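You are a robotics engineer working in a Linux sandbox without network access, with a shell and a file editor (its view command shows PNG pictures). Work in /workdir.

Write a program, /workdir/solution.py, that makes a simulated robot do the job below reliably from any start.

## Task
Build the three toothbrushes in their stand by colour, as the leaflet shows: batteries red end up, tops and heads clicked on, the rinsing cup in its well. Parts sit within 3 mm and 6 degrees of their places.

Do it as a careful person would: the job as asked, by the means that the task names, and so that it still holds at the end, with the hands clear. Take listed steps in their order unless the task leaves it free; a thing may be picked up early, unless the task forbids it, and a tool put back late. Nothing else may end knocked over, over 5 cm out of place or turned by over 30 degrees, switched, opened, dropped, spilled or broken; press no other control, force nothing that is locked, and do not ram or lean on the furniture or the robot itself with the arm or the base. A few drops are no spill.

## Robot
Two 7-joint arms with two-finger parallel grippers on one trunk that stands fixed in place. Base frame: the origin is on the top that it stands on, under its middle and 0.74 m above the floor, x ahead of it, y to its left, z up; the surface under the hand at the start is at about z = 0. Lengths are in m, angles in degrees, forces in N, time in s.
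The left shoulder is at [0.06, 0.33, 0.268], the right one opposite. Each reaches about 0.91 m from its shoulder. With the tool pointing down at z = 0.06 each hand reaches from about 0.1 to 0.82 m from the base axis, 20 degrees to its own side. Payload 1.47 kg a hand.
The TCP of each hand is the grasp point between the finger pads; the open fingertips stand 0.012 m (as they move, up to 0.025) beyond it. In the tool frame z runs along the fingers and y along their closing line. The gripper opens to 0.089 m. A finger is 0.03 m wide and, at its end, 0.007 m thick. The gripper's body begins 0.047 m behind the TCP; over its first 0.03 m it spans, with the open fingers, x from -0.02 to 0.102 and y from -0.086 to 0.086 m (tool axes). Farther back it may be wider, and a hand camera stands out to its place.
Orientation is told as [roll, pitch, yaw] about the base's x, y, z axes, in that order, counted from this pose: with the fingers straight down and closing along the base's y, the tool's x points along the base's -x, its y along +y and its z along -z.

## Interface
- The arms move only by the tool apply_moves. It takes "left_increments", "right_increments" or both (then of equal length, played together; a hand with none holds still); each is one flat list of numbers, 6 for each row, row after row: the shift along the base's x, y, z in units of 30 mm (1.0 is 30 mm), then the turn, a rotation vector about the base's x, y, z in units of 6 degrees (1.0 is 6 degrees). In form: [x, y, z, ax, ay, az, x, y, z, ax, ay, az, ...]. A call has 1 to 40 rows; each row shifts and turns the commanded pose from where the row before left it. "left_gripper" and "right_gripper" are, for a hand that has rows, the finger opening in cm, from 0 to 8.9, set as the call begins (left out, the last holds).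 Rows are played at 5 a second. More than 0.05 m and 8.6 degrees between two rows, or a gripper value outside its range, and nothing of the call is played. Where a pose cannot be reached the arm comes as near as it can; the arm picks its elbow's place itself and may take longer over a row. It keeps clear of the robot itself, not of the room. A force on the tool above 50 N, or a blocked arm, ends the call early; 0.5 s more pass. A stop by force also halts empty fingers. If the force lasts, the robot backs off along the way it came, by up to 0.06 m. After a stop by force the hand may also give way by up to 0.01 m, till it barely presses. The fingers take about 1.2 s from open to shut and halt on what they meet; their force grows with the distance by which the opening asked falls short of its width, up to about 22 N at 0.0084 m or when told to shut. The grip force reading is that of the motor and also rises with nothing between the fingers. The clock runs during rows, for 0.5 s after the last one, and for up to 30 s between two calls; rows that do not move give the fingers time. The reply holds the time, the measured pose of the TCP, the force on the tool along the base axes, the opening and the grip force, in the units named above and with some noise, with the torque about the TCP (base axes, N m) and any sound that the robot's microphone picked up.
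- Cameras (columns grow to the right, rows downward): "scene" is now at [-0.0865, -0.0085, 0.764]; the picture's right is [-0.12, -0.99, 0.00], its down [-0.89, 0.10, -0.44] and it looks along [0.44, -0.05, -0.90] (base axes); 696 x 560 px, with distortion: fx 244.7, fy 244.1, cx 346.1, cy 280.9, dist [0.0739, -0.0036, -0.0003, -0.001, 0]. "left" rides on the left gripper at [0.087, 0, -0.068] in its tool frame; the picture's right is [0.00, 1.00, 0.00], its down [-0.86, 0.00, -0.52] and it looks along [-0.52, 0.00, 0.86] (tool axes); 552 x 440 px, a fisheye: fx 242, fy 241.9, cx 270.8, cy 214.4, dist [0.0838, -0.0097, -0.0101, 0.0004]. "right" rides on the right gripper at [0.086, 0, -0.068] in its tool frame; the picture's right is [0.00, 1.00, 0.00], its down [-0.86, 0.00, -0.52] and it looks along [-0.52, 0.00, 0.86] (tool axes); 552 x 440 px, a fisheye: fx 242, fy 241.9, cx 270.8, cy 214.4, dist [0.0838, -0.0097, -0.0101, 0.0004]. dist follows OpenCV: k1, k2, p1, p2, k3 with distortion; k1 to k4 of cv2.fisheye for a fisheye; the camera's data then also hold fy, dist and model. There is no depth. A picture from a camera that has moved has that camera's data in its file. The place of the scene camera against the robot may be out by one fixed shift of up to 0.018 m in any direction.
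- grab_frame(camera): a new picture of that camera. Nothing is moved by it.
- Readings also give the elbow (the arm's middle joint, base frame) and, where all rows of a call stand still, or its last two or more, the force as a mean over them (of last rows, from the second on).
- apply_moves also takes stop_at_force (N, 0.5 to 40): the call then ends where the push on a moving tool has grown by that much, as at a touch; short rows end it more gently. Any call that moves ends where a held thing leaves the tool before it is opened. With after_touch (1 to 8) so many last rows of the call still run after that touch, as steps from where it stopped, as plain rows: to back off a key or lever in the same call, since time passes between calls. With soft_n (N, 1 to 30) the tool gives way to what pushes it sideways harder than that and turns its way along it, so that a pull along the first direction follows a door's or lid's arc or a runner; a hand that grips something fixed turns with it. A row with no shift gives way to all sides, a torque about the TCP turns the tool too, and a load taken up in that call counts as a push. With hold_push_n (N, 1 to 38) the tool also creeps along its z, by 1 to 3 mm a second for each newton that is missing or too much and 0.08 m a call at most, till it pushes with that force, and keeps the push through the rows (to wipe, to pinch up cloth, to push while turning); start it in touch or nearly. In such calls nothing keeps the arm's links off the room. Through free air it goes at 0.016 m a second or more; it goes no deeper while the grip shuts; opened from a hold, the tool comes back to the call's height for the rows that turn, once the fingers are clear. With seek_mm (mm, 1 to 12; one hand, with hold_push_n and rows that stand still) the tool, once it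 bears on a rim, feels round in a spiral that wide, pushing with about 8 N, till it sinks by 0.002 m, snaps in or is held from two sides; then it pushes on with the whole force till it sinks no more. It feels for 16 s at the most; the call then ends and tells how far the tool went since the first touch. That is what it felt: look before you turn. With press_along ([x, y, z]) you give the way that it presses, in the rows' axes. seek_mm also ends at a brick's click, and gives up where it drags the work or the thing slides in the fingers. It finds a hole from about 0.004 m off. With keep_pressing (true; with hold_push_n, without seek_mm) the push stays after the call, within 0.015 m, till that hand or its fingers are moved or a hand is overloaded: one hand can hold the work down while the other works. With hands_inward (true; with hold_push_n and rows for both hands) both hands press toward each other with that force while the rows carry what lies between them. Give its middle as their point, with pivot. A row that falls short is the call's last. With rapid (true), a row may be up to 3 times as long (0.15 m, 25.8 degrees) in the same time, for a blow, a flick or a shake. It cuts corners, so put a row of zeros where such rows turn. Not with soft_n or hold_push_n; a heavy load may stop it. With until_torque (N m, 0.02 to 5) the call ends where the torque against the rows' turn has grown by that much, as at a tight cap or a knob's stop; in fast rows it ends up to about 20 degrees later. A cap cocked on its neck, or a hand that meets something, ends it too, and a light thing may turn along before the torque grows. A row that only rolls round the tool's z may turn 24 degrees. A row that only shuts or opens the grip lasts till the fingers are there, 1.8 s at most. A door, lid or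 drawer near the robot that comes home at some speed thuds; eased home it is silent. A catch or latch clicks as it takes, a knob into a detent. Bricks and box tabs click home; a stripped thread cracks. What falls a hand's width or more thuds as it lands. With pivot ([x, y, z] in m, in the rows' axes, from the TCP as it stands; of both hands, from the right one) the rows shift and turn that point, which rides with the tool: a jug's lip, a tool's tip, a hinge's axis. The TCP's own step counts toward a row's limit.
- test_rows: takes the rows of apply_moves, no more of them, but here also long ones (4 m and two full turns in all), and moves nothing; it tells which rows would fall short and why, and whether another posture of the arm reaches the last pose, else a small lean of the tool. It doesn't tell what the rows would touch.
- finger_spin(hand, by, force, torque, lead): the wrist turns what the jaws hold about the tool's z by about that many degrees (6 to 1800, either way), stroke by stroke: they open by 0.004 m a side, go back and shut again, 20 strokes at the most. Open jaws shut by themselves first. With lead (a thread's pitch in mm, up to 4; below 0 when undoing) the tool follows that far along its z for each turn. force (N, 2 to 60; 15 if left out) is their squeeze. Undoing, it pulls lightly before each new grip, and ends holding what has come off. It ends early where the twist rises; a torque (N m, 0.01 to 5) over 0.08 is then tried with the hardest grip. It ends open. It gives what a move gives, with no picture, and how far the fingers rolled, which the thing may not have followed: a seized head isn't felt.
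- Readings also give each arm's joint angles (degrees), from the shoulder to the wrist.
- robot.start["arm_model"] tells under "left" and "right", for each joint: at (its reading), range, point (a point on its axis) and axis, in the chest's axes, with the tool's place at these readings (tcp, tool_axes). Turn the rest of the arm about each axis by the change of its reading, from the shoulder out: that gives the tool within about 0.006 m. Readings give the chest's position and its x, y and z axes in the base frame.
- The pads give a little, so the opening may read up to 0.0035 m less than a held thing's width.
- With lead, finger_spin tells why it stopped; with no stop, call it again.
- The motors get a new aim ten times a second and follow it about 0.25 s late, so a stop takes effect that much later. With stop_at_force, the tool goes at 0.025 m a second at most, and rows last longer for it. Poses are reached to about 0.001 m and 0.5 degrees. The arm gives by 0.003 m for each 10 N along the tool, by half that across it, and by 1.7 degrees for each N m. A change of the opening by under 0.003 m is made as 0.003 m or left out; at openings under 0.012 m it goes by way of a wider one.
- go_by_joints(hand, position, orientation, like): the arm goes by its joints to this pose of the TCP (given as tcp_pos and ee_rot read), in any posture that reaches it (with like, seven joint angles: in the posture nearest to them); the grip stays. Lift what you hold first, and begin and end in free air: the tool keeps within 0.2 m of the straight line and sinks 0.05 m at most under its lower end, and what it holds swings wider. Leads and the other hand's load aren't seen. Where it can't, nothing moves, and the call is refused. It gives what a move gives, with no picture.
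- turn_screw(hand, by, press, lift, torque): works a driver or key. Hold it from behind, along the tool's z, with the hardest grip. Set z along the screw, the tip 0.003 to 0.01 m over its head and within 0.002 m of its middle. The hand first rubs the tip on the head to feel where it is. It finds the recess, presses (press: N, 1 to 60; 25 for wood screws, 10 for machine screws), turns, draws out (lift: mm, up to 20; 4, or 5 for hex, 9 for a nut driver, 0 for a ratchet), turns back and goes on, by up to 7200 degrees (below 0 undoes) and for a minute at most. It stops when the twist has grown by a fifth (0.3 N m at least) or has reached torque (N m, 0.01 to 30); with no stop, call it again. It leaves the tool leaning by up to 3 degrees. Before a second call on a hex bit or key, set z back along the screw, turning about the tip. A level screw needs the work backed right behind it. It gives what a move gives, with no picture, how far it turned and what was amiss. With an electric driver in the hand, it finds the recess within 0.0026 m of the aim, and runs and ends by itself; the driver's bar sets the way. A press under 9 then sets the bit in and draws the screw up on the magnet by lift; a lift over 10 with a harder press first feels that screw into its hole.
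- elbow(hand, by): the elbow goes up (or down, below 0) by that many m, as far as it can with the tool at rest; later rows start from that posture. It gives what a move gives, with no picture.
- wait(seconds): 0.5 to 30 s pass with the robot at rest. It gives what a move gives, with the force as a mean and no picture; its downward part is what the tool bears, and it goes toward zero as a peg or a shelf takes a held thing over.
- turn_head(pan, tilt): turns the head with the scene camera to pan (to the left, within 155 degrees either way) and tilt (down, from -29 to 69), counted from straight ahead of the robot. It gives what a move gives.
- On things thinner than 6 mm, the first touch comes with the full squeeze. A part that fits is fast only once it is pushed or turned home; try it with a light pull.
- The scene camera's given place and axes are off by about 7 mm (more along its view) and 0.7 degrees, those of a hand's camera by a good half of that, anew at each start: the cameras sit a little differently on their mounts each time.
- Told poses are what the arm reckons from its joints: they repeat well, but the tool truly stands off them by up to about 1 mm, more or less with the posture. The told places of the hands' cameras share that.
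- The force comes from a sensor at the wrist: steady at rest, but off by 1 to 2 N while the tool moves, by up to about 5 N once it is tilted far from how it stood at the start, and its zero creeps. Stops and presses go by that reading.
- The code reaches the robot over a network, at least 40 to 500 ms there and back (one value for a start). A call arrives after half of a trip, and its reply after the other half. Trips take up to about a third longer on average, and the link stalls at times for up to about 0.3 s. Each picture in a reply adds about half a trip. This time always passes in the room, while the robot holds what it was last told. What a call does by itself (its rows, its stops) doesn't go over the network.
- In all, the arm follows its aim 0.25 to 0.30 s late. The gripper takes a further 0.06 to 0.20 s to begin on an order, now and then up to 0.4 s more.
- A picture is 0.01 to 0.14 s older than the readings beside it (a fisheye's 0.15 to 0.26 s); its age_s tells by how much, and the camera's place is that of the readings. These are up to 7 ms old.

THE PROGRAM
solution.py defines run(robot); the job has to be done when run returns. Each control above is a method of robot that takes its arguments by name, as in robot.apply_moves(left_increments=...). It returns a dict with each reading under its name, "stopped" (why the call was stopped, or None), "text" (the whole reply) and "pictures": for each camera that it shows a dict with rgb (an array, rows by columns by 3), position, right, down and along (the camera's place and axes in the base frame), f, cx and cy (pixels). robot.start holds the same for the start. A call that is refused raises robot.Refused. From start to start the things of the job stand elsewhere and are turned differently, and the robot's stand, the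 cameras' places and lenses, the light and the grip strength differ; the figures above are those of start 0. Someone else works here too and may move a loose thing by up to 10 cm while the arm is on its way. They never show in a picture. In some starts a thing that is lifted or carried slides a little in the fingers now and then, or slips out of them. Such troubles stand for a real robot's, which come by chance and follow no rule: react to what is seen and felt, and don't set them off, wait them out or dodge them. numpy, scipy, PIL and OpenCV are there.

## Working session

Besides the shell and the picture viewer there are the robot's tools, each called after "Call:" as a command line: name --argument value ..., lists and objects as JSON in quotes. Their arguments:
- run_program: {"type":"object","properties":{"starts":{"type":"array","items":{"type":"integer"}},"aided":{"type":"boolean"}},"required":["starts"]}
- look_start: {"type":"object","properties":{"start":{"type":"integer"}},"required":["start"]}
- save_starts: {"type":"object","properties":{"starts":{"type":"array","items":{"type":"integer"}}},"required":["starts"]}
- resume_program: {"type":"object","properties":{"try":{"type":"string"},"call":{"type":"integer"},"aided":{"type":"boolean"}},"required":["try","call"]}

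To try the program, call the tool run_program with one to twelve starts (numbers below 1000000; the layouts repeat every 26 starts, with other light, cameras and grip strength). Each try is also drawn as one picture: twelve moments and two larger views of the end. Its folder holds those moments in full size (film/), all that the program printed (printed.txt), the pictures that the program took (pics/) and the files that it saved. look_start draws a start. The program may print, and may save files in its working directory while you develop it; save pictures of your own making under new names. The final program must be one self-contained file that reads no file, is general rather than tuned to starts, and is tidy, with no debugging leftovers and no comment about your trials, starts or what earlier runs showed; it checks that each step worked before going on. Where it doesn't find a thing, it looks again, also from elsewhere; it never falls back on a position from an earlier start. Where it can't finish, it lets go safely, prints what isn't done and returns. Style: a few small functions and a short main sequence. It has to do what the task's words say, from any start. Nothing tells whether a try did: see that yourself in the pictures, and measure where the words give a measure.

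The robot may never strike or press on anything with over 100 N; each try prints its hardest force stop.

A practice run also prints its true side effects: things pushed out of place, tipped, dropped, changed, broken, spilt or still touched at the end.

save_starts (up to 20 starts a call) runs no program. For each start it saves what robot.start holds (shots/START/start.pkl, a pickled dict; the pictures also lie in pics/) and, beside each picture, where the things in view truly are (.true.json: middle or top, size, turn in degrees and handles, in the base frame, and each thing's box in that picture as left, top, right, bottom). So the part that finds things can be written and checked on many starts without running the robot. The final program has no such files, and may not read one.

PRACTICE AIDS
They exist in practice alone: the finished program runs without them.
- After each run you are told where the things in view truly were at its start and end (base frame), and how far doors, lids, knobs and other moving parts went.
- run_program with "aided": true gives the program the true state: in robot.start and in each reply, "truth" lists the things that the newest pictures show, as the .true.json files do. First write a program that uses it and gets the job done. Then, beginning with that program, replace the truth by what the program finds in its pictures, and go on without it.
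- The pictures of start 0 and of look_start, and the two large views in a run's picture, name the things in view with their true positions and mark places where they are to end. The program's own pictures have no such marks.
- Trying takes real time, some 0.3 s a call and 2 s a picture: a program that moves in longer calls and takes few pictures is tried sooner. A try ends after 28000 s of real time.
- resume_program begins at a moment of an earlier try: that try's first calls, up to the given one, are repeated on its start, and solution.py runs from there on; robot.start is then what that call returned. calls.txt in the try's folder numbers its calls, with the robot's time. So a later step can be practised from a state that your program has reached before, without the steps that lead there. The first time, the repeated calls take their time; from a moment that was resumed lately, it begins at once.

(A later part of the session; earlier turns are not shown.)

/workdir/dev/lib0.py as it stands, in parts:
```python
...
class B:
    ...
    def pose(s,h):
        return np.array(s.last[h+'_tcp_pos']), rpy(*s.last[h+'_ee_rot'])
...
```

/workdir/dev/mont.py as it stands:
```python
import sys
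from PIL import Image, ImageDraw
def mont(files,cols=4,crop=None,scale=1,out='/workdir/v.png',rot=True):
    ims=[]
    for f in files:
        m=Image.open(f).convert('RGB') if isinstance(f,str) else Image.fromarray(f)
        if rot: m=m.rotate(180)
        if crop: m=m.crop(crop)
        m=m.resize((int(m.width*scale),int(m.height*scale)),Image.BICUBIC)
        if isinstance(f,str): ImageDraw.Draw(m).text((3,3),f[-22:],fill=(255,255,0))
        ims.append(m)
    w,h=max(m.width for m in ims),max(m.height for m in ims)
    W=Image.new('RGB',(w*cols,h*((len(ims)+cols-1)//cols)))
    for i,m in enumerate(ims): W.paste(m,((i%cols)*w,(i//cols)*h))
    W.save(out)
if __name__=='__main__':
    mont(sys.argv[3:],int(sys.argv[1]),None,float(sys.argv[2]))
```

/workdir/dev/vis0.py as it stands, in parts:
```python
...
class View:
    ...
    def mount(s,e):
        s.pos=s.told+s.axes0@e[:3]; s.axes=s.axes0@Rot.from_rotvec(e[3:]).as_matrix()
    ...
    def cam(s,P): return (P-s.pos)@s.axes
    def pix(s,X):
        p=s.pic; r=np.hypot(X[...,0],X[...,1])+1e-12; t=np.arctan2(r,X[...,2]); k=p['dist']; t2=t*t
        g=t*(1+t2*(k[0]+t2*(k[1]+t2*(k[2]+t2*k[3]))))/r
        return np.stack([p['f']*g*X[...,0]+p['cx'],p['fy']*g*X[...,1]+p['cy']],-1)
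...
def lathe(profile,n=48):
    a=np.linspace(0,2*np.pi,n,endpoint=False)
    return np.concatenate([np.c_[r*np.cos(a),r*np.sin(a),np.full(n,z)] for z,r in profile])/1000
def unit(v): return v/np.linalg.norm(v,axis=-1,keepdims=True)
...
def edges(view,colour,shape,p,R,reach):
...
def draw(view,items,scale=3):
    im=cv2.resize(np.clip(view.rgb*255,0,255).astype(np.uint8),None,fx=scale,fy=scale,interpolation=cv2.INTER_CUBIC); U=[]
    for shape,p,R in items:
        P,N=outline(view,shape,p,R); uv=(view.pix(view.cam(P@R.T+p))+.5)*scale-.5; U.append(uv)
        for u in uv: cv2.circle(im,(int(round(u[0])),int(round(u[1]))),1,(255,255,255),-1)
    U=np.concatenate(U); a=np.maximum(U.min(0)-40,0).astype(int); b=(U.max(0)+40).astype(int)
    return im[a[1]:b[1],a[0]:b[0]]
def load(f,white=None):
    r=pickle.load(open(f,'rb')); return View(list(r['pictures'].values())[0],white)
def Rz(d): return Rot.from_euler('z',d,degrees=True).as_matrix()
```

```bash
cd /workdir/dev; cat > cal0.py <<'E'
from vis0 import *
from mont import mont
import glob
D='/workdir/runs/005_start0/'
fs=sorted(glob.glob(D+'cal*.pkl'))
st=pickle.load(open('/workdir/shots/0/start.pkl','rb'))
W={h:np.median(st['pictures'][h]['rgb'][20:170,150:400].reshape(-1,3),0) for h in('left','right')}
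MOUNT={}
for h,ff in(('left',fs[:8]+[D+'grip09.pkl','/workdir/runs/004_start0/stand.pkl']),('right',fs[8:])):
    V=[load(f,W[h]) for f in ff]+[View(st['pictures'][h],W[h])]
    x=np.r_[np.zeros(6),.217,.034,-28,-.0945,-.0345,.0255,22.2,30]
    for it,reach in enumerate((10,6,4,3,2)):
        ring=[(lathe([(30,x[12])]),1)]
        obs=[]
        for v in V:
            v.mount(x[:6])
            for i,c in enumerate(('blue','pink','green')):
                R=Rz(x[8]); P,N,n=edges(v,c,ring,np.r_[x[6:8],0]+R[:,0]*x[9+i],R,reach)
                if len(P)>.5*n: obs.append((v,i,unit(P*[1,1,0]),N))
        def res(x,split=False):
            out=[];R=Rz(x[8])
            for v,i,u,N in obs:
                v.mount(x[:6]); P=u*x[12]/1000+[x[9+i],0,x[13]/1000]
                out.append((unit(v.cam(P@R.T+np.r_[x[6:8],0]))*N).sum(1)*242)
            if split: return out
            return np.concatenate(out+[[(x[6]-.217)*1e3,(x[13]-30)*1e2],x[3:6]/.005])
        x=least_squares(res,x,loss='soft_l1',f_scale=.5,x_scale='jac').x
    print(h,x,np.std(res(x)),len(res(x)))
    print(np.round([np.std(r) for r in res(x,True)],2))
    MOUNT[h]=x[:6]
    R=Rz(x[8])
    for v in V:
        v.mount(x[:6]); ob=[o for o in obs if o[0] is v]
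        if not ob: continue
        f=lambda d:np.concatenate([(unit(v.cam((u*x[12]/1000+[x[9+i],0,.03])@R.T+np.r_[x[6:8]+d,0]))*N).sum(1)*242 for _,i,u,N in ob])
        print('  ',least_squares(f,[0,0],loss='soft_l1',f_scale=.5,x_scale='jac').x*1000,len(ob))
pickle.dump((W,MOUNT),open('/workdir/dev/m0.pkl','wb'))
E
python3 cal0.py
cat > meas.py <<'E'
from vis0 import *
from mont import mont
W,M=pickle.load(open('m0.pkl','rb'))
def L(n,h,run='005'):
    v=load(f'/workdir/runs/{run}_start0/{n}.pkl',W[h]); v.mount(M[h]); return v
def ortho(v,o,ex,ey,xr,yr,s=8):
    xs=np.arange(xr[0]*s,xr[1]*s)/s/1000; ys=np.arange(yr[1]*s,yr[0]*s,-1)/s/1000
    P=np.array(o)+xs[None,:,None]*ex+ys[:,None,None]*ey
    im=np.clip(cv2.remap(v.rgb,v.pix(v.cam(P)).astype(np.float32),None,cv2.INTER_CUBIC)*255*1.3,0,255).astype(np.uint8)
    for x in range(xr[0],xr[1],5):
        for y in range(yr[0],yr[1],5): cv2.circle(im,((x-xr[0])*s,(yr[1]-y)*s),2 if x%10==0 and y%10==0 else 1,(255,255,0) if x and y else (0,255,255),-1)
    return im
def side(v,p,xr,yr,s=8):
    d=np.array(p)-v.pos; d[2]=0; d=unit(d); return ortho(v,p,np.cross(d,[0,0,1]),np.array([0,0,1.]),xr,yr,s)
if __name__=='__main__':
    a=Rz(-86)
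    ims=[ortho(L('top11','left'),[.285,.333,.0135],a[:,1],a[:,0],(-25,25),(-45,45)),ortho(L('top12','left'),[.285,.333,.0135],a[:,1],a[:,0],(-25,25),(-45,45)),
     side(L('grip09','left'),[.343,.182,0],(-25,25),(-10,90)), side(L('grip08','left'),[.393,.086,0],(-25,25),(-10,90)),
     side(L('head22','right'),[.3975,-.226,0],(-25,25),(10,110)),side(L('head23','right'),[.3975,-.226,0],(-25,25),(10,110)),
     side(L('head24','right'),[.3975,-.226,0],(-25,25),(10,110)),ortho(L('head23','right'),[.4,-.126,.083],np.array([1.,0,0]),np.array([0,1.,0]),(-25,25),(-25,25)),
     side(L('head22','right'),[.543,-.172,0],(-25,25),(-10,90)),side(L('cup25','right'),[.231,-.31,0],(-35,35),(-10,110),6)]
    mont(ims,5,rot=False)
E
python3 meas.py
```

```text
left [  0.0025  -0.0026   0.0003  -0.0046   0.0033  -0.0035   0.217    0.0388 -27.7314  -0.0945  -0.0345   0.0254  22.2902  30.    ] 0.20339552807349318 2177
[0.08 0.18 0.18 0.1  0.14 0.1  0.16 0.17 0.14 0.17 0.23 0.16 0.26 0.21 0.17 0.44 0.49 0.16 0.22 0.14 0.09 0.1  0.1  0.16 0.11 0.09 0.25 0.21 0.29]
   [-0.0945 -0.0084] 3
   [-0.0506  0.0668] 3
   [-0.1222  0.0014] 3
   [0.1256 0.1073] 3
   [ 0.1594 -0.1124] 3
   [-0.6319  0.5351] 2
   [0.1081 0.2032] 3
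   [-0.0253 -0.0349] 3
   [-0.0968  0.0063] 3
   [ 0.1124 -0.1652] 2
   [-0.0148  0.7382] 1
right [ -0.0005   0.0001   0.0005  -0.004    0.007   -0.0027   0.217    0.0392 -27.6387  -0.0945  -0.0347   0.0251  22.1866  30.    ] 0.14344305472813187 1392
[0.1  0.13 0.14 0.16 0.15 0.13 0.14 0.1  0.11 0.13 0.16 0.15 0.15 0.11 0.08 0.15 0.15 0.09 0.08]
   [ 0.0364 -0.0983] 3
   [0.0633 0.0801] 3
   [-0.0665  0.013 ] 3
   [ 0.0036 -0.0643] 3
   [-0.1615  0.1592] 1
   [-0.0543  0.0483] 2
   [-0.0895  0.15  ] 3
   [0.0997 0.003 ] 1
```

View /workdir/v.png

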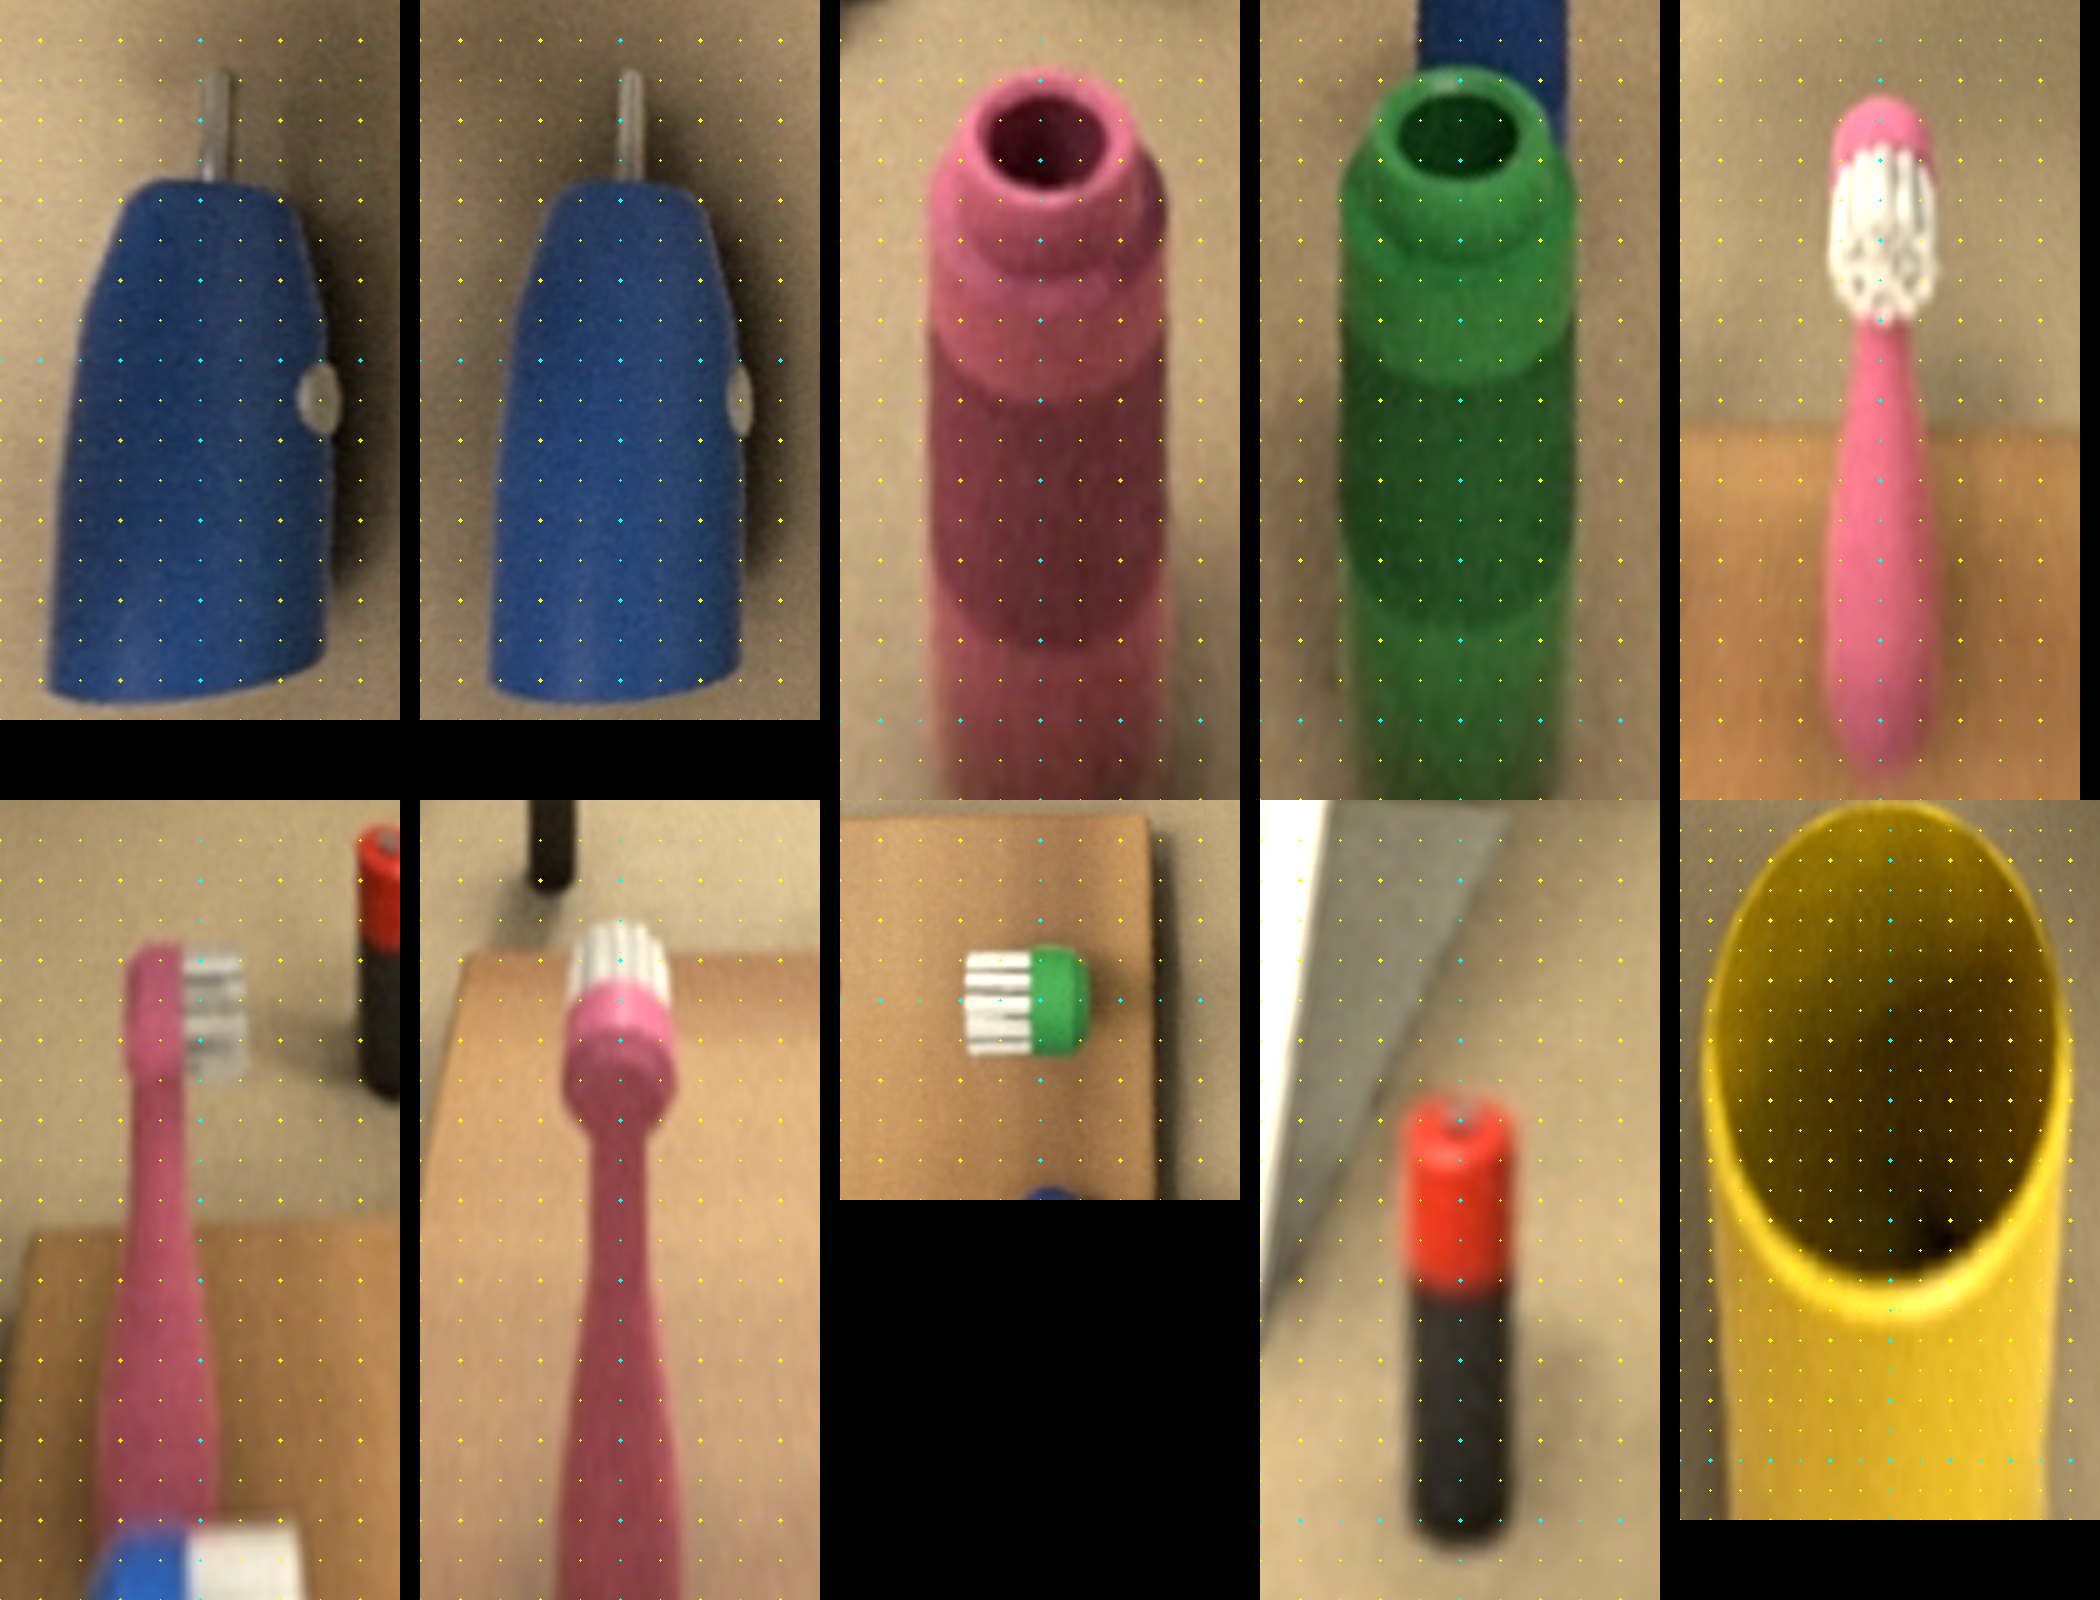

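```bash
cd /workdir/dev; cat > prof.py <<'E'
from meas import *
def fitprof(views,colour,prof,pieces,pose,x0,free,label,extra=[]):
    prof=np.array(prof,float); q0=prof.copy(); x=np.array(x0,float)
    def shape(pr): return [(lathe(pr[a:b]),1) for a,b in pieces]+extra
    free=np.array(free,bool)
    for reach in(8,5,3,2,2,2):
        p,R=pose(x); ob=[]
        for v in views:
            P,N,n=edges(v,colour,shape(prof),p,R,reach)
            rho=np.hypot(P[:,0],P[:,1])*1000; z=P[:,2]*1000
            a=prof[:-1]; e=np.diff(prof,axis=0); d=np.c_[z,rho][:,None]-a
            t=np.clip((d*e).sum(2)/(e*e).sum(1),0,1); dist=np.linalg.norm(d-t[...,None]*e,axis=2); j=dist.argmin(1); t=t[np.arange(len(j)),j]
            ok=dist.min(1)<.2
            ob.append((v,j[ok],t[ok],unit(P*[1,1,0])[ok],N[ok]))
        def res(y):
            pr=prof.copy(); pr[free]=y[len(x):]; p,R=pose(y[:len(x)]); out=[]
            for v,j,t,u,N in ob:
                zr=pr[j]*(1-t[:,None])+pr[j+1]*t[:,None]; P=(u*zr[:,1:]+zr[:,:1]*[0,0,1])/1000
                out.append((unit(v.cam(P@R.T+p))*N).sum(1)*242)
            return np.concatenate(out+[(pr-q0).ravel()*.5])
        r=least_squares(res,np.r_[x,prof[free]],loss='soft_l1',f_scale=.3,x_scale='jac'); x=r.x[:len(x)]; prof[free]=r.x[len(x):]
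    print(label,x,np.round(prof,1).tolist(),np.median(abs(r.fun)))
    return [draw(v,[(shape(prof),*pose(x))],4) for v in views]
up=lambda z:(lambda x:(np.r_[x[:2],z],np.eye(3)))
ims=[]
g=[(0,13),(10,14.5),(25,15),(62,15),(66,13),(66,11.8),(72,11.8),(74,10.5)]
fr=[(0,1),(0,1),(0,1),(1,1),(1,1),(0,0),(0,1),(0,1)]
V=[L(n,'left') for n in('grip08','grip09','grip10','cal00')]+[L('grip','left','004')]
ims+=fitprof(V,'pink',g,[(0,5),(5,8)],up(0),[.343,.182],fr,'grip')[:2]
ims+=fitprof(V[:3]+V[4:],'green',g,[(0,5),(5,8)],up(0),[.393,.086],fr,'grip')[:1]
t=[(0,15),(15,14.6),(30,13.6),(42,12.2),(52,10.2),(58,8.8),(60,7.5)]
fr=[(0,1)]*6+[(1,1)]
lie=lambda x:(x[:3],Rz(x[3])@Rot.from_euler('y',x[4],degrees=True).as_matrix())
V=[L(n,'left') for n in('top11','top12','top13','top14')]+[L('top_b','left','004')]
ims+=fitprof(V,'blue',t,[(0,7)],lie,[.2825,.371,.015,-86,94],fr,'top')[:3]
V=[L(n,'right') for n in('head22','head23','head24','cup25','cup26')]+[L('batt','right','004')]
ims+=fitprof(V[3:],'yellow',[(0,23),(80,29),(82,28.5)],[(0,3)],up(0),[.231,-.31],[(0,1),(0,1),(0,1)],'cup')[:2]
ims+=fitprof([V[0],V[1],V[4],V[5]],'red',[(32,7.1),(49.5,7.1)],[(0,2)],up(0),[.287,-.246],[(1,1),(1,1)],'batt')[3:]
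ims+=fitprof([V[0],V[2],V[3],V[4]],'red',[(32,7.1),(49.5,7.1)],[(0,2)],up(0),[.354,-.301],[(1,1),(1,1)],'batt')[:1]
disc=lathe([(-1.5,7),(3,7),(5.5,5.5)])@Rot.from_euler('y',90,degrees=True).as_matrix().T+[0,0,.066]
ims+=fitprof(V[:3],'pink',[(14,7.4),(22,7),(32,5.4),(44,3.6),(60,3.2)],[(0,4),(3,5)],up(0.018),[.402,-.226],[(0,1)]*5,'head',[(disc,1)])
mont(ims,6,rot=False)
E
python3 prof.py
```

```text
grip [0.344  0.1816] [[0.0, 5.9], [10.0, 11.7], [25.0, 14.6], [65.0, 14.9], [66.0, 13.2], [66.0, 11.8], [72.0, 11.5], [74.0, 10.4]] 0.2756271721184434
grip [0.3941 0.0859] [[0.0, 12.8], [10.0, 12.9], [25.0, 14.7], [65.7, 14.8], [66.1, 14.7], [66.0, 11.8], [72.0, 11.6], [74.0, 10.1]] 0.2091560437695119
top [  0.2832   0.3698   0.0167 -85.5225  94.5939] [[0.0, 14.5], [15.0, 14.6], [30.0, 14.2], [42.0, 13.2], [52.0, 10.7], [58.0, 8.2], [58.7, 6.4]] 0.2561295428319123
cup [ 0.2316 -0.31  ] [[0.0, 22.7], [80.0, 29.1], [82.0, 27.8]] 0.3715515636844703
batt [ 0.2882 -0.2457] [[30.9, 6.5], [47.8, 7.0]] 0.2164427509110466
batt [ 0.3553 -0.301 ] [[31.3, 6.7], [47.8, 6.8]] 0.13439115694374126
head [ 0.4028 -0.2262] [[14.0, 8.2], [22.0, 5.4], [32.0, 4.1], [44.0, 3.3], [60.0, 3.3]] 0.18524918258181822
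```

View /workdir/v.png

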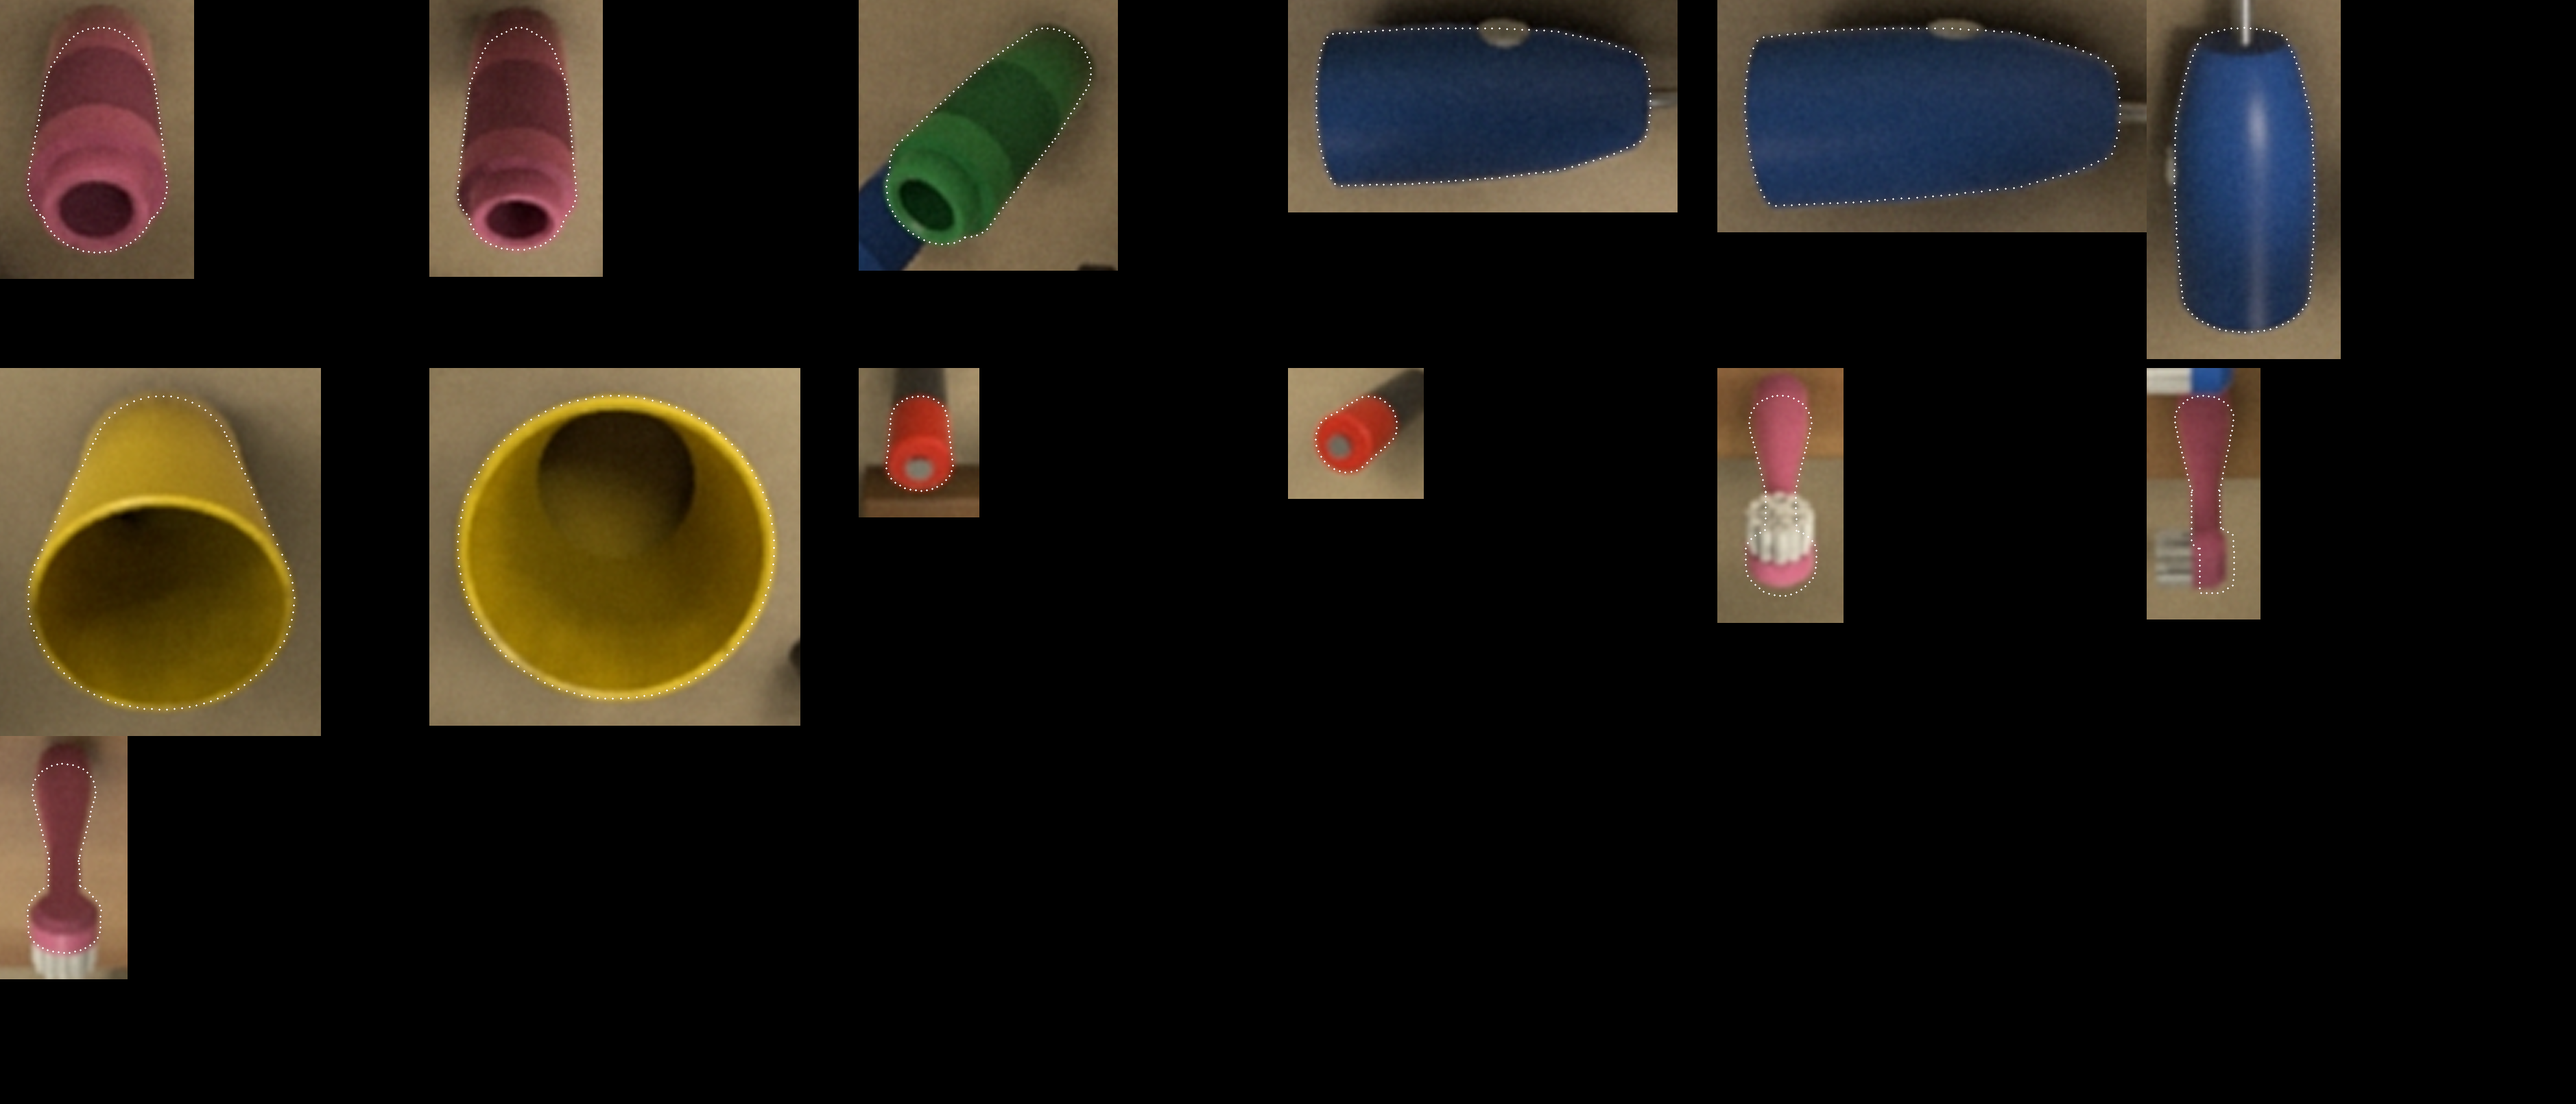

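```bash
cd /workdir; cat > dev/lib1.py <<'E'
import numpy as np, cv2, pickle
from scipy.spatial.transform import Rotation as Rot
from PIL import Image
R0=np.diag([-1.,1,-1])
def rpy(r,p,y): return Rot.from_euler('xyz',[r,p,y],degrees=True).as_matrix()@R0
class H:
    def __init__(s,robot,h):
        s.r=robot; s.h=h; s.last=robot.start; s.sync()
    def sync(s): s.p,s.R=s.pose()
    def pose(s): return np.array(s.last[s.h+'_tcp_pos']), rpy(*s.last[s.h+'_ee_rot'])
    def show(s,tag):
        l=s.last;h=s.h
        extra={k:v for k,v in l.items() if not k.startswith(('left','right','chest','head')) and k not in('text','t','truth','pictures','stopped')}
        print(f"{l['t']:6.1f}",tag,l[h+'_tcp_pos'],l[h+'_ee_rot'],'F',l[h+'_wrist_force'],'o',l[h+'_opening'],l[h+'_gripper_force'],'elb',l[h+'_elbow'][2],str(l['stopped'])[:160] if l['stopped'] else '',extra or '')
    def go(s,p=None,R=None,step=0.04,grip=None,hold=0,tag='',**kw):
        if R is None: R=s.R
        p=s.p if p is None else np.array(p,float)
        d=p-s.p; w=Rot.from_matrix(R@s.R.T).as_rotvec(degrees=True)
        n=int(max(1,np.ceil(np.linalg.norm(d)/step),np.ceil(np.linalg.norm(w)/8)))
        rows=[float(v) for v in list(np.r_[d/n/0.03,w/n/6])*n]+[0.]*6*hold
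        if grip is not None: kw[s.h+'_gripper']=grip
        s.last=s.r.apply_moves(**{s.h+'_increments':rows},**kw)
        s.p,s.R=p,R
        if s.last['stopped'] or 'hold_push_n' in kw: s.sync()
        s.show(tag or 'go')
        return s.last
    def dz(s,d,**kw): return s.go(s.p+[0,0,d],**kw)
    def fine(s,p,R=None):
        s.go(p,R)
        for i in range(3):
            e=np.array(p)-s.pose()[0]
            if np.hypot(*e[:2])<.0004: break
            s.go(s.p+e*[.7,.7,0],tag='corr')
    def snap(s,name):
        s.r.wait(seconds=.5)
        r=s.r.grab_frame(camera=s.h); r['state']={k:v for k,v in s.last.items() if k!='pictures'}
        Image.fromarray(r['pictures'][s.h]['rgb']).save(name+'.png')
        pickle.dump(r,open(name+'.pkl','wb'))
    def truth(s,*w):
        T=s.r.grab_frame(camera='scene')['truth']
        for t in T:
            if any(x in t['name'] for x in w): print('    ',t['name'],t['centre'],t['yaw'],t['tilt'],t['foot_top_z'])
def Rz(d): return Rot.from_euler('z',d,degrees=True).as_matrix()
E
cat dev/lib1.py > solution.py; cat >> solution.py <<'E'
def run(robot):
    L,R=H(robot,'left'),H(robot,'right')
    R.go([0.35,-0.45,0.30])
    S=Rz(-27.7); wells=[np.array([.217,.039,0])+S[:,0]*x for x in(-.0945,-.0346,.0253)]
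    for name,g,w,off in (('blue',[.4605,.051],wells[0],0),('pink',[.344,.1816],wells[1],0.0015),('green',[.3941,.0859],wells[2],0.003)):
        print('==',name,off)
        L.go([*g,.13],rpy(0,0,90),grip=5); L.fine([*g,.065]); L.go(grip=0,hold=3,tag='shut'); L.dz(.10); L.snap('held_'+name)
        L.go(w+[0,0,.165]); L.fine(w+[off,0,.105]); L.snap('over_'+name)
        L.dz(-.04,step=.004,stop_at_force=5,tag='down')
        if L.p[2]>.08: L.go(hold=4,hold_push_n=6,seek_mm=5,tag='seek'); print(L.last['text'][-400:])
        L.go(grip=4,hold=3); L.dz(.1); L.truth(name+' brush grip','stand')
    L.snap('grips')
    L.go([.3,.3,.2])
    for name,g,w,off in (('b0',[.2882,-.2457],wells[0],0),('b1',[.3553,-.301],wells[1],0.0015),('b2',[.544,-.172],wells[2],0.003)):
        print('==',name,off)
        R.go([*g,.16],rpy(0,0,-90),grip=4); R.fine([*g,.06]); R.go(grip=0,hold=3,tag='shut'); R.dz(.11); R.snap('held_'+name)
        R.go(w+[0,0,.17]); R.fine(w+[off,0,.15]); R.snap('over_'+name)
        R.dz(-.06,step=.004,stop_at_force=3,tag='down')
        if R.p[2]>.13: R.go(hold=4,hold_push_n=5,seek_mm=5,tag='seek'); print(R.last['text'][-400:])
        R.go(grip=2.5,hold=3); R.dz(.06); R.truth('battery'); R.snap('in_'+name)
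    R.go([0.35,-0.35,0.25])
    print('== top')
    a=Rz(-85.5)[:,0]; base=np.array([.2832,.3698,.0155]); th=20
    G=Rz(-85.5+180)@Rot.from_euler('y',-th,degrees=True).as_matrix()@R0
    c=base+a*.021-[0,0,.001]; tcp=c-G[:,2]*.018
    L.go(tcp-G[:,2]*.08,G,grip=6); L.go(tcp,step=.01,stop_at_force=4); L.snap('pre_top'); L.go(grip=0,hold=3,tag='shut'); L.dz(.1); L.snap('held_top'); L.truth('blue motor')
    print(L.last['left_joint angles'])
    for yaw in (0,45,90,135,180,225,270,315):
        G=Rz(yaw)@Rot.from_euler('y',90-th,degrees=True).as_matrix()@R0
        d=np.array([.3,.22,.03])-L.p; w=Rot.from_matrix(G@L.R.T).as_rotvec(degrees=True)
        print(yaw,robot.test_rows(left_increments=[float(v) for v in np.r_[0,0,0,w/6,d/.03,0,0,0]])['text'])
E
```

```text
(no output)
```

Call:
run_program --starts '[0]' --aided true

```text
start 0: the program ran to its end; ended at 214 s after 137 calls; force stops 0; side effects: tb motor blue is still touched; picture: runs/006_start0/film.png
truly, at the start (base frame, m): toothbrush stand middle [0.217, 0.034, 0.015], turned -28.0 degrees; rinsing cup middle [0.231, -0.31, 0.041], turned 156.0 degrees; blue brush grip middle [0.46, 0.051, 0.037], turned 73.0 degrees; battery middle [0.287, -0.246, 0.025], turned -157.0 degrees; pink brush grip middle [0.343, 0.182, 0.037], turned 94.0 degrees; battery middle [0.354, -0.301, 0.025], turned 146.0 degrees; green brush grip middle [0.393, 0.086, 0.037], turned 117.0 degrees; battery middle [0.543, -0.172, 0.025], turned 138.0 degrees; blue motor top middle [0.285, 0.333, 0.014], turned -86.0 degrees; blue brush head middle [0.4, -0.176, 0.054], turned -89.0 degrees; pink motor top middle [0.457, 0.188, 0.014], turned -146.0 degrees; pink brush head middle [0.4, -0.226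, 0.054], turned -89.0 degrees; green motor top middle [0.382, 0.363, 0.014], turned 50.0 degrees; green brush head middle [0.399, -0.126, 0.054], turned -89.0 degrees; parts block middle [0.373, -0.177, 0.016], turned -89.0 degrees; leaflet middle [0.653, 0.074, 0.133], turned -89.0 degrees
truly, at the end (base frame, m): toothbrush stand middle [0.217, 0.034, 0.015], turned -28.0 degrees; rinsing cup middle [0.231, -0.31, 0.041], turned 156.0 degrees; blue brush grip middle [0.133, 0.083, 0.047], turned 73.0 degrees; battery middle [0.133, 0.083, 0.071], turned -157.0 degrees; pink brush grip middle [0.186, 0.055, 0.047], turned 95.0 degrees; battery middle [0.186, 0.054, 0.071], turned 145.0 degrees; green brush grip middle [0.239, 0.026, 0.047], turned 124.0 degrees; battery middle [0.239, 0.026, 0.071], turned 144.0 degrees; blue motor top middle [0.286, 0.334, 0.114], turned -106.0 degrees; blue brush head middle [0.4, -0.176, 0.054], turned -89.0 degrees; pink motor top middle [0.457, 0.188, 0.014], turned -146.0 degrees; pink brush head middle [0.4, -0.226, 0.054], turned -89.0 degrees; green motor top middle [0.382, 0.363, 0.014], turned 50.0 degrees; green brush head middle [0.399, -0.126, 0.054], turned -89.0 degrees; parts block middle [0.373, -0.177, 0.016], turned -89.0 degrees
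 it sank and bears again, or is held from two sides; the commanded pose is now the measured one {'the right tool went since the first touch': [-0.004, 0.0027, -0.034], 'stopped in row 5 (right hand)': 'it sank and bears again, or is held from two sides; the commanded pose is now the measured one'}
, 0.5619]
right joints allow a turn about the tool's z of: [200.0, -140.0]
the right tool went since the first touch: [-0.004, 0.0027, -0.034]
chest position: [-0.0, 0.0002, 0.2682]
chest axes: [[1.0, 0.0, 0.0], [0.0, 1.0, 0.0], [0.0, 0.0, 1.0]]
head pan, tilt: [-6.6, 63.6]
stopped in row 5 (right hand): it sank and bears again, or is held from two sides; the commanded pose is now the measured one
 190.8 go [0.2395, 0.0306, 0.1096] [-0.5, -0.3, -90.1] F [0.0, 0.2, 0.2] o 0.0248 0.1 elb 0.5619  
 192.1 go [0.24, 0.0306, 0.1694] [-0.5, -0.2, -90.1] F [0.0, -0.1, -0.5] o 0.0248 0.0 elb 0.5651  
     battery [0.133, 0.083, 0.071] -157.0 0 [0.046, 0.097]
     battery [0.186, 0.054, 0.071] 145.0 0 [0.046, 0.097]
     battery [0.239, 0.026, 0.071] 144.0 0 [0.046, 0.097]
 197.3 go [0.3491, -0.3505, 0.25] [-0.6, -0.1, -90.1] F [0.1, 0.2, -0.4] o 0.0248 0.0 elb 0.52  
== top
 198.8 go [0.2864, 0.3166, 0.1069] [-0.1, -20.2, 94.2] F [0.3, 0.3, 0.0] o 0.06 0.0 elb 0.4999  
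 202.8 go [0.2848, 0.3429, 0.0317] [-0.2, -20.1, 94.7] F [0.3, 0.0, 0.2] o 0.06 0.1 elb 0.5339  
 206.8 shut [0.2848, 0.3429, 0.0316] [-0.3, -20.1, 94.7] F [0.1, -0.1, 0.4] o 0.0301 21.9 elb 0.5339  
 209.1 go [0.2855, 0.344, 0.1313] [-0.2, -20.1, 94.7] F [-0.1, 0.5, -0.5] o 0.0301 22.1 elb 0.477  
     blue motor top [0.286, 0.334, 0.114] -106.0 94 [0.096, 0.132]
[57.8, -52.5, -42.6, 164.8, -49.4, 80.3, -35.0]
0 every row is in reach
45 every row is in reach
90 every row is in reach
135 left hand would fall short: row 2 (row 2: the arm would meet the robot's body; short by 0.137 m and 0.0 degrees; no clear posture reaches the last pose from here; it does with the tool turned by [-4.0, 4.0, -14.0] degrees about the base axes)
180 left hand would fall short: row 1, 2 (row 1: joint 2, 4 at its end (1 is at the shoulder); short by 0.001 m and 75.0 degrees; no clear posture reaches the last pose from here; it does with the tool turned by [5.0, 0.0, 14.0] degrees about the base axes)
225 left hand would fall short: row 1, 2 (row 1: joint 2, 4 at its end (1 is at the shoulder); short by 0.001 m and 98.0 degrees; another posture of the arm reaches the last pose)
270 every row is in reach
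315 every row is in reach
```

```bash
cd /workdir/runs/006_start0; grep -v -E " (go|corr) " printed.txt | cut -c1-330; tail -16 printed.txt | head -8; python3 ../../dev/mont.py 4 0.8 held_blue.png over_blue.png grips.png held_b0.png over_b0.png in_b2.png pre_top.png held_top.png
```

```text
== blue 0
   9.6 shut [0.4602, 0.0508, 0.0643] [0.1, 0.0, 90.0] F [0.2, 0.2, -0.3] o 0.0291 21.7 elb 0.5181  
     toothbrush stand [0.217, 0.034, 0.015] -28.0 0 [0.0, 0.03]
     blue brush grip [0.133, 0.083, 0.047] 73.0 0 [0.01, 0.084]
== pink 0.0015
  38.2 shut [0.3435, 0.1817, 0.0646] [-0.3, -0.1, 90.1] F [0.0, -0.1, -0.1] o 0.0301 21.9 elb 0.5509  
  51.4 down [0.1877, 0.055, 0.0931] [-0.2, -0.1, 90.1] F [-1.0, 0.1, 0.1] o 0.0301 22.3 elb 0.5571 stopped in row 5 (left hand): the force on the tool changed by as much as was asked; the commanded pose now lies on the row's line, as far along as the tool got {'stopped in row 5 (left hand)': "the force on the tool changed by as 
  55.5 seek [0.1854, 0.0549, 0.075] [-0.6, -0.4, 90.1] F [-0.1, -0.1, 0.6] o 0.0301 22.0 elb 0.5609 stopped in row 5 (left hand): it sank and bears again, or is held from two sides; the commanded pose is now the measured one {'the left tool went since the first touch': [-0.0017, 0.0004, -0.018], 'stopped in row 5 (left hand)': '
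549, 0.439]
left joints allow a turn about the tool's z of: [200.0, -200.0]
the left tool went since the first touch: [-0.0017, 0.0004, -0.018]
chest position: [-0.0, 0.0002, 0.2682]
chest axes: [[1.0, 0.0, 0.0], [0.0, 1.0, 0.0], [0.0, 0.0, 1.0]]
head pan, tilt: [-6.6, 63.6]
stopped in row 5 (left hand): it sank and bears again, or is held from two sides; the commanded pose is now the measured one
     toothbrush stand [0.217, 0.034, 0.015] -28.0 0 [0.0, 0.03]
     pink brush grip [0.186, 0.055, 0.047] 93.0 0 [0.01, 0.084]
== green 0.003
  68.7 shut [0.3939, 0.0858, 0.064] [0.0, -0.2, 90.0] F [0.1, 0.6, 0.2] o 0.0301 21.7 elb 0.55  
  80.1 down [0.2423, 0.0268, 0.0943] [0.0, -0.2, 90.0] F [-0.1, -0.2, 0.5] o 0.0301 21.4 elb 0.5631 stopped in row 5 (left hand): the force on the tool changed by as much as was asked; the commanded pose now lies on the row's line, as far along as the tool got {'stopped in row 5 (left hand)': "the force on the tool changed by as
  86.7 seek [0.24, 0.0252, 0.0746] [1.2, -0.3, 90.1] F [0.2, 0.4, 0.3] o 0.0301 21.3 elb 0.564 stopped in row 5 (left hand): it sank and bears again, or is held from two sides; the commanded pose is now the measured one {'the left tool went since the first touch': [-0.0025, -0.0016, -0.0194], 'stopped in row 5 (left hand)': 'it 
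9, 0.439]
left joints allow a turn about the tool's z of: [190.0, -200.0]
the left tool went since the first touch: [-0.0025, -0.0016, -0.0194]
chest position: [-0.0, 0.0002, 0.2682]
chest axes: [[1.0, 0.0, 0.0], [0.0, 1.0, 0.0], [0.0, 0.0, 1.0]]
head pan, tilt: [-6.6, 63.6]
stopped in row 5 (left hand): it sank and bears again, or is held from two sides; the commanded pose is now the measured one
     toothbrush stand [0.217, 0.034, 0.015] -28.0 0 [0.0, 0.03]
     green brush grip [0.239, 0.027, 0.047] 120.0 0 [0.01, 0.084]
== b0 0
 104.9 shut [0.2875, -0.2458, 0.0594] [0.0, 0.2, -89.9] F [0.2, 0.0, 0.2] o 0.0144 21.9 elb 0.5489  
 121.7 down [0.1332, 0.0835, 0.109] [-0.1, 0.3, -89.9] F [-0.4, -0.1, 0.2] o 0.0141 22.4 elb 0.5601 stopped in row 12 (right hand): the force on the tool changed by as much as was asked; the commanded pose now lies on the row's line, as far along as the tool g {'stopped in row 12 (right hand)': "the force on the tool changed by 
     battery [0.133, 0.083, 0.071] -157.0 0 [0.046, 0.097]
     battery [0.543, -0.172, 0.025] 138.0 0 [0.0, 0.051]
== b1 0.0015
 137.3 shut [0.3557, -0.3003, 0.0603] [0.1, 0.0, -89.8] F [-0.1, 0.5, 0.0] o 0.0141 21.8 elb 0.5621  
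 149.6 down [0.1878, 0.0559, 0.1095] [0.1, -0.1, -90.0] F [-0.4, -0.1, 0.5] o 0.0141 22.3 elb 0.562 stopped in row 12 (right hand): the force on the tool changed by as much as was asked; the commanded pose now lies on the row's line, as far along as the tool g {'stopped in row 12 (right hand)': "the force on the tool changed by 
     battery [0.133, 0.083, 0.071] -157.0 0 [0.046, 0.097]
     battery [0.186, 0.054, 0.071] 145.0 0 [0.046, 0.097]
     battery [0.543, -0.172, 0.025] 138.0 0 [0.0, 0.051]
== b2 0.003
 163.7 shut [0.5434, -0.1719, 0.0595] [0.1, -0.1, -90.0] F [-0.1, 0.3, -0.4] o 0.0141 22.0 elb 0.521  
 188.8 seek [0.2395, 0.0306, 0.1096] [-0.5, -0.3, -90.1] F [-0.1, 0.0, 1.1] o 0.0141 22.0 elb 0.5619 stopped in row 5 (right hand): it sank and bears again, or is held from two sides; the commanded pose is now the measured one {'the right tool went since the first touch': [-0.004, 0.0027, -0.034], 'stopped in row 5 (right hand)'
, 0.5619]
right joints allow a turn about the tool's z of: [200.0, -140.0]
the right tool went since the first touch: [-0.004, 0.0027, -0.034]
chest position: [-0.0, 0.0002, 0.2682]
chest axes: [[1.0, 0.0, 0.0], [0.0, 1.0, 0.0], [0.0, 0.0, 1.0]]
head pan, tilt: [-6.6, 63.6]
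stopped in row 5 (right hand): it sank and bears again, or is held from two sides; the commanded pose is now the measured one
     battery [0.133, 0.083, 0.071] -157.0 0 [0.046, 0.097]
     battery [0.186, 0.054, 0.071] 145.0 0 [0.046, 0.097]
     battery [0.239, 0.026, 0.071] 144.0 0 [0.046, 0.097]
== top
 206.8 shut [0.2848, 0.3429, 0.0316] [-0.3, -20.1, 94.7] F [0.1, -0.1, 0.4] o 0.0301 21.9 elb 0.5339  
     blue motor top [0.286, 0.334, 0.114] -106.0 94 [0.096, 0.132]
[57.8, -52.5, -42.6, 164.8, -49.4, 80.3, -35.0]
0 every row is in reach
45 every row is in reach
90 every row is in reach
135 left hand would fall short: row 2 (row 2: the arm would meet the robot's body; short by 0.137 m and 0.0 degrees; no clear posture reaches the last pose from here; it does with the tool turned by [-4.0, 4.0, -14.0] degrees about the base axes)
180 left hand would fall short: row 1, 2 (row 1: joint 2, 4 at its end (1 is at the shoulder); short by 0.001 m and 75.0 degrees; no clear posture reaches the last pose from here; it does with the tool turned by [5.0, 0.0, 14.0] degrees about the base axes)
225 left hand would fall short: row 1, 2 (row 1: joint 2, 4 at its end (1 is at the shoulder); short by 0.001 m and 98.0 degrees; another posture of the arm reaches the last pose)
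270 every row is in reach
315 every row is in reach
 197.3 go [0.3491, -0.3505, 0.25] [-0.6, -0.1, -90.1] F [0.1, 0.2, -0.4] o 0.0248 0.0 elb 0.52  
== top
 198.8 go [0.2864, 0.3166, 0.1069] [-0.1, -20.2, 94.2] F [0.3, 0.3, 0.0] o 0.06 0.0 elb 0.4999  
 202.8 go [0.2848, 0.3429, 0.0317] [-0.2, -20.1, 94.7] F [0.3, 0.0, 0.2] o 0.06 0.1 elb 0.5339  
 206.8 shut [0.2848, 0.3429, 0.0316] [-0.3, -20.1, 94.7] F [0.1, -0.1, 0.4] o 0.0301 21.9 elb 0.5339  
 209.1 go [0.2855, 0.344, 0.1313] [-0.2, -20.1, 94.7] F [-0.1, 0.5, -0.5] o 0.0301 22.1 elb 0.477  
     blue motor top [0.286, 0.334, 0.114] -106.0 94 [0.096, 0.132]
[57.8, -52.5, -42.6, 164.8, -49.4, 80.3, -35.0]
```

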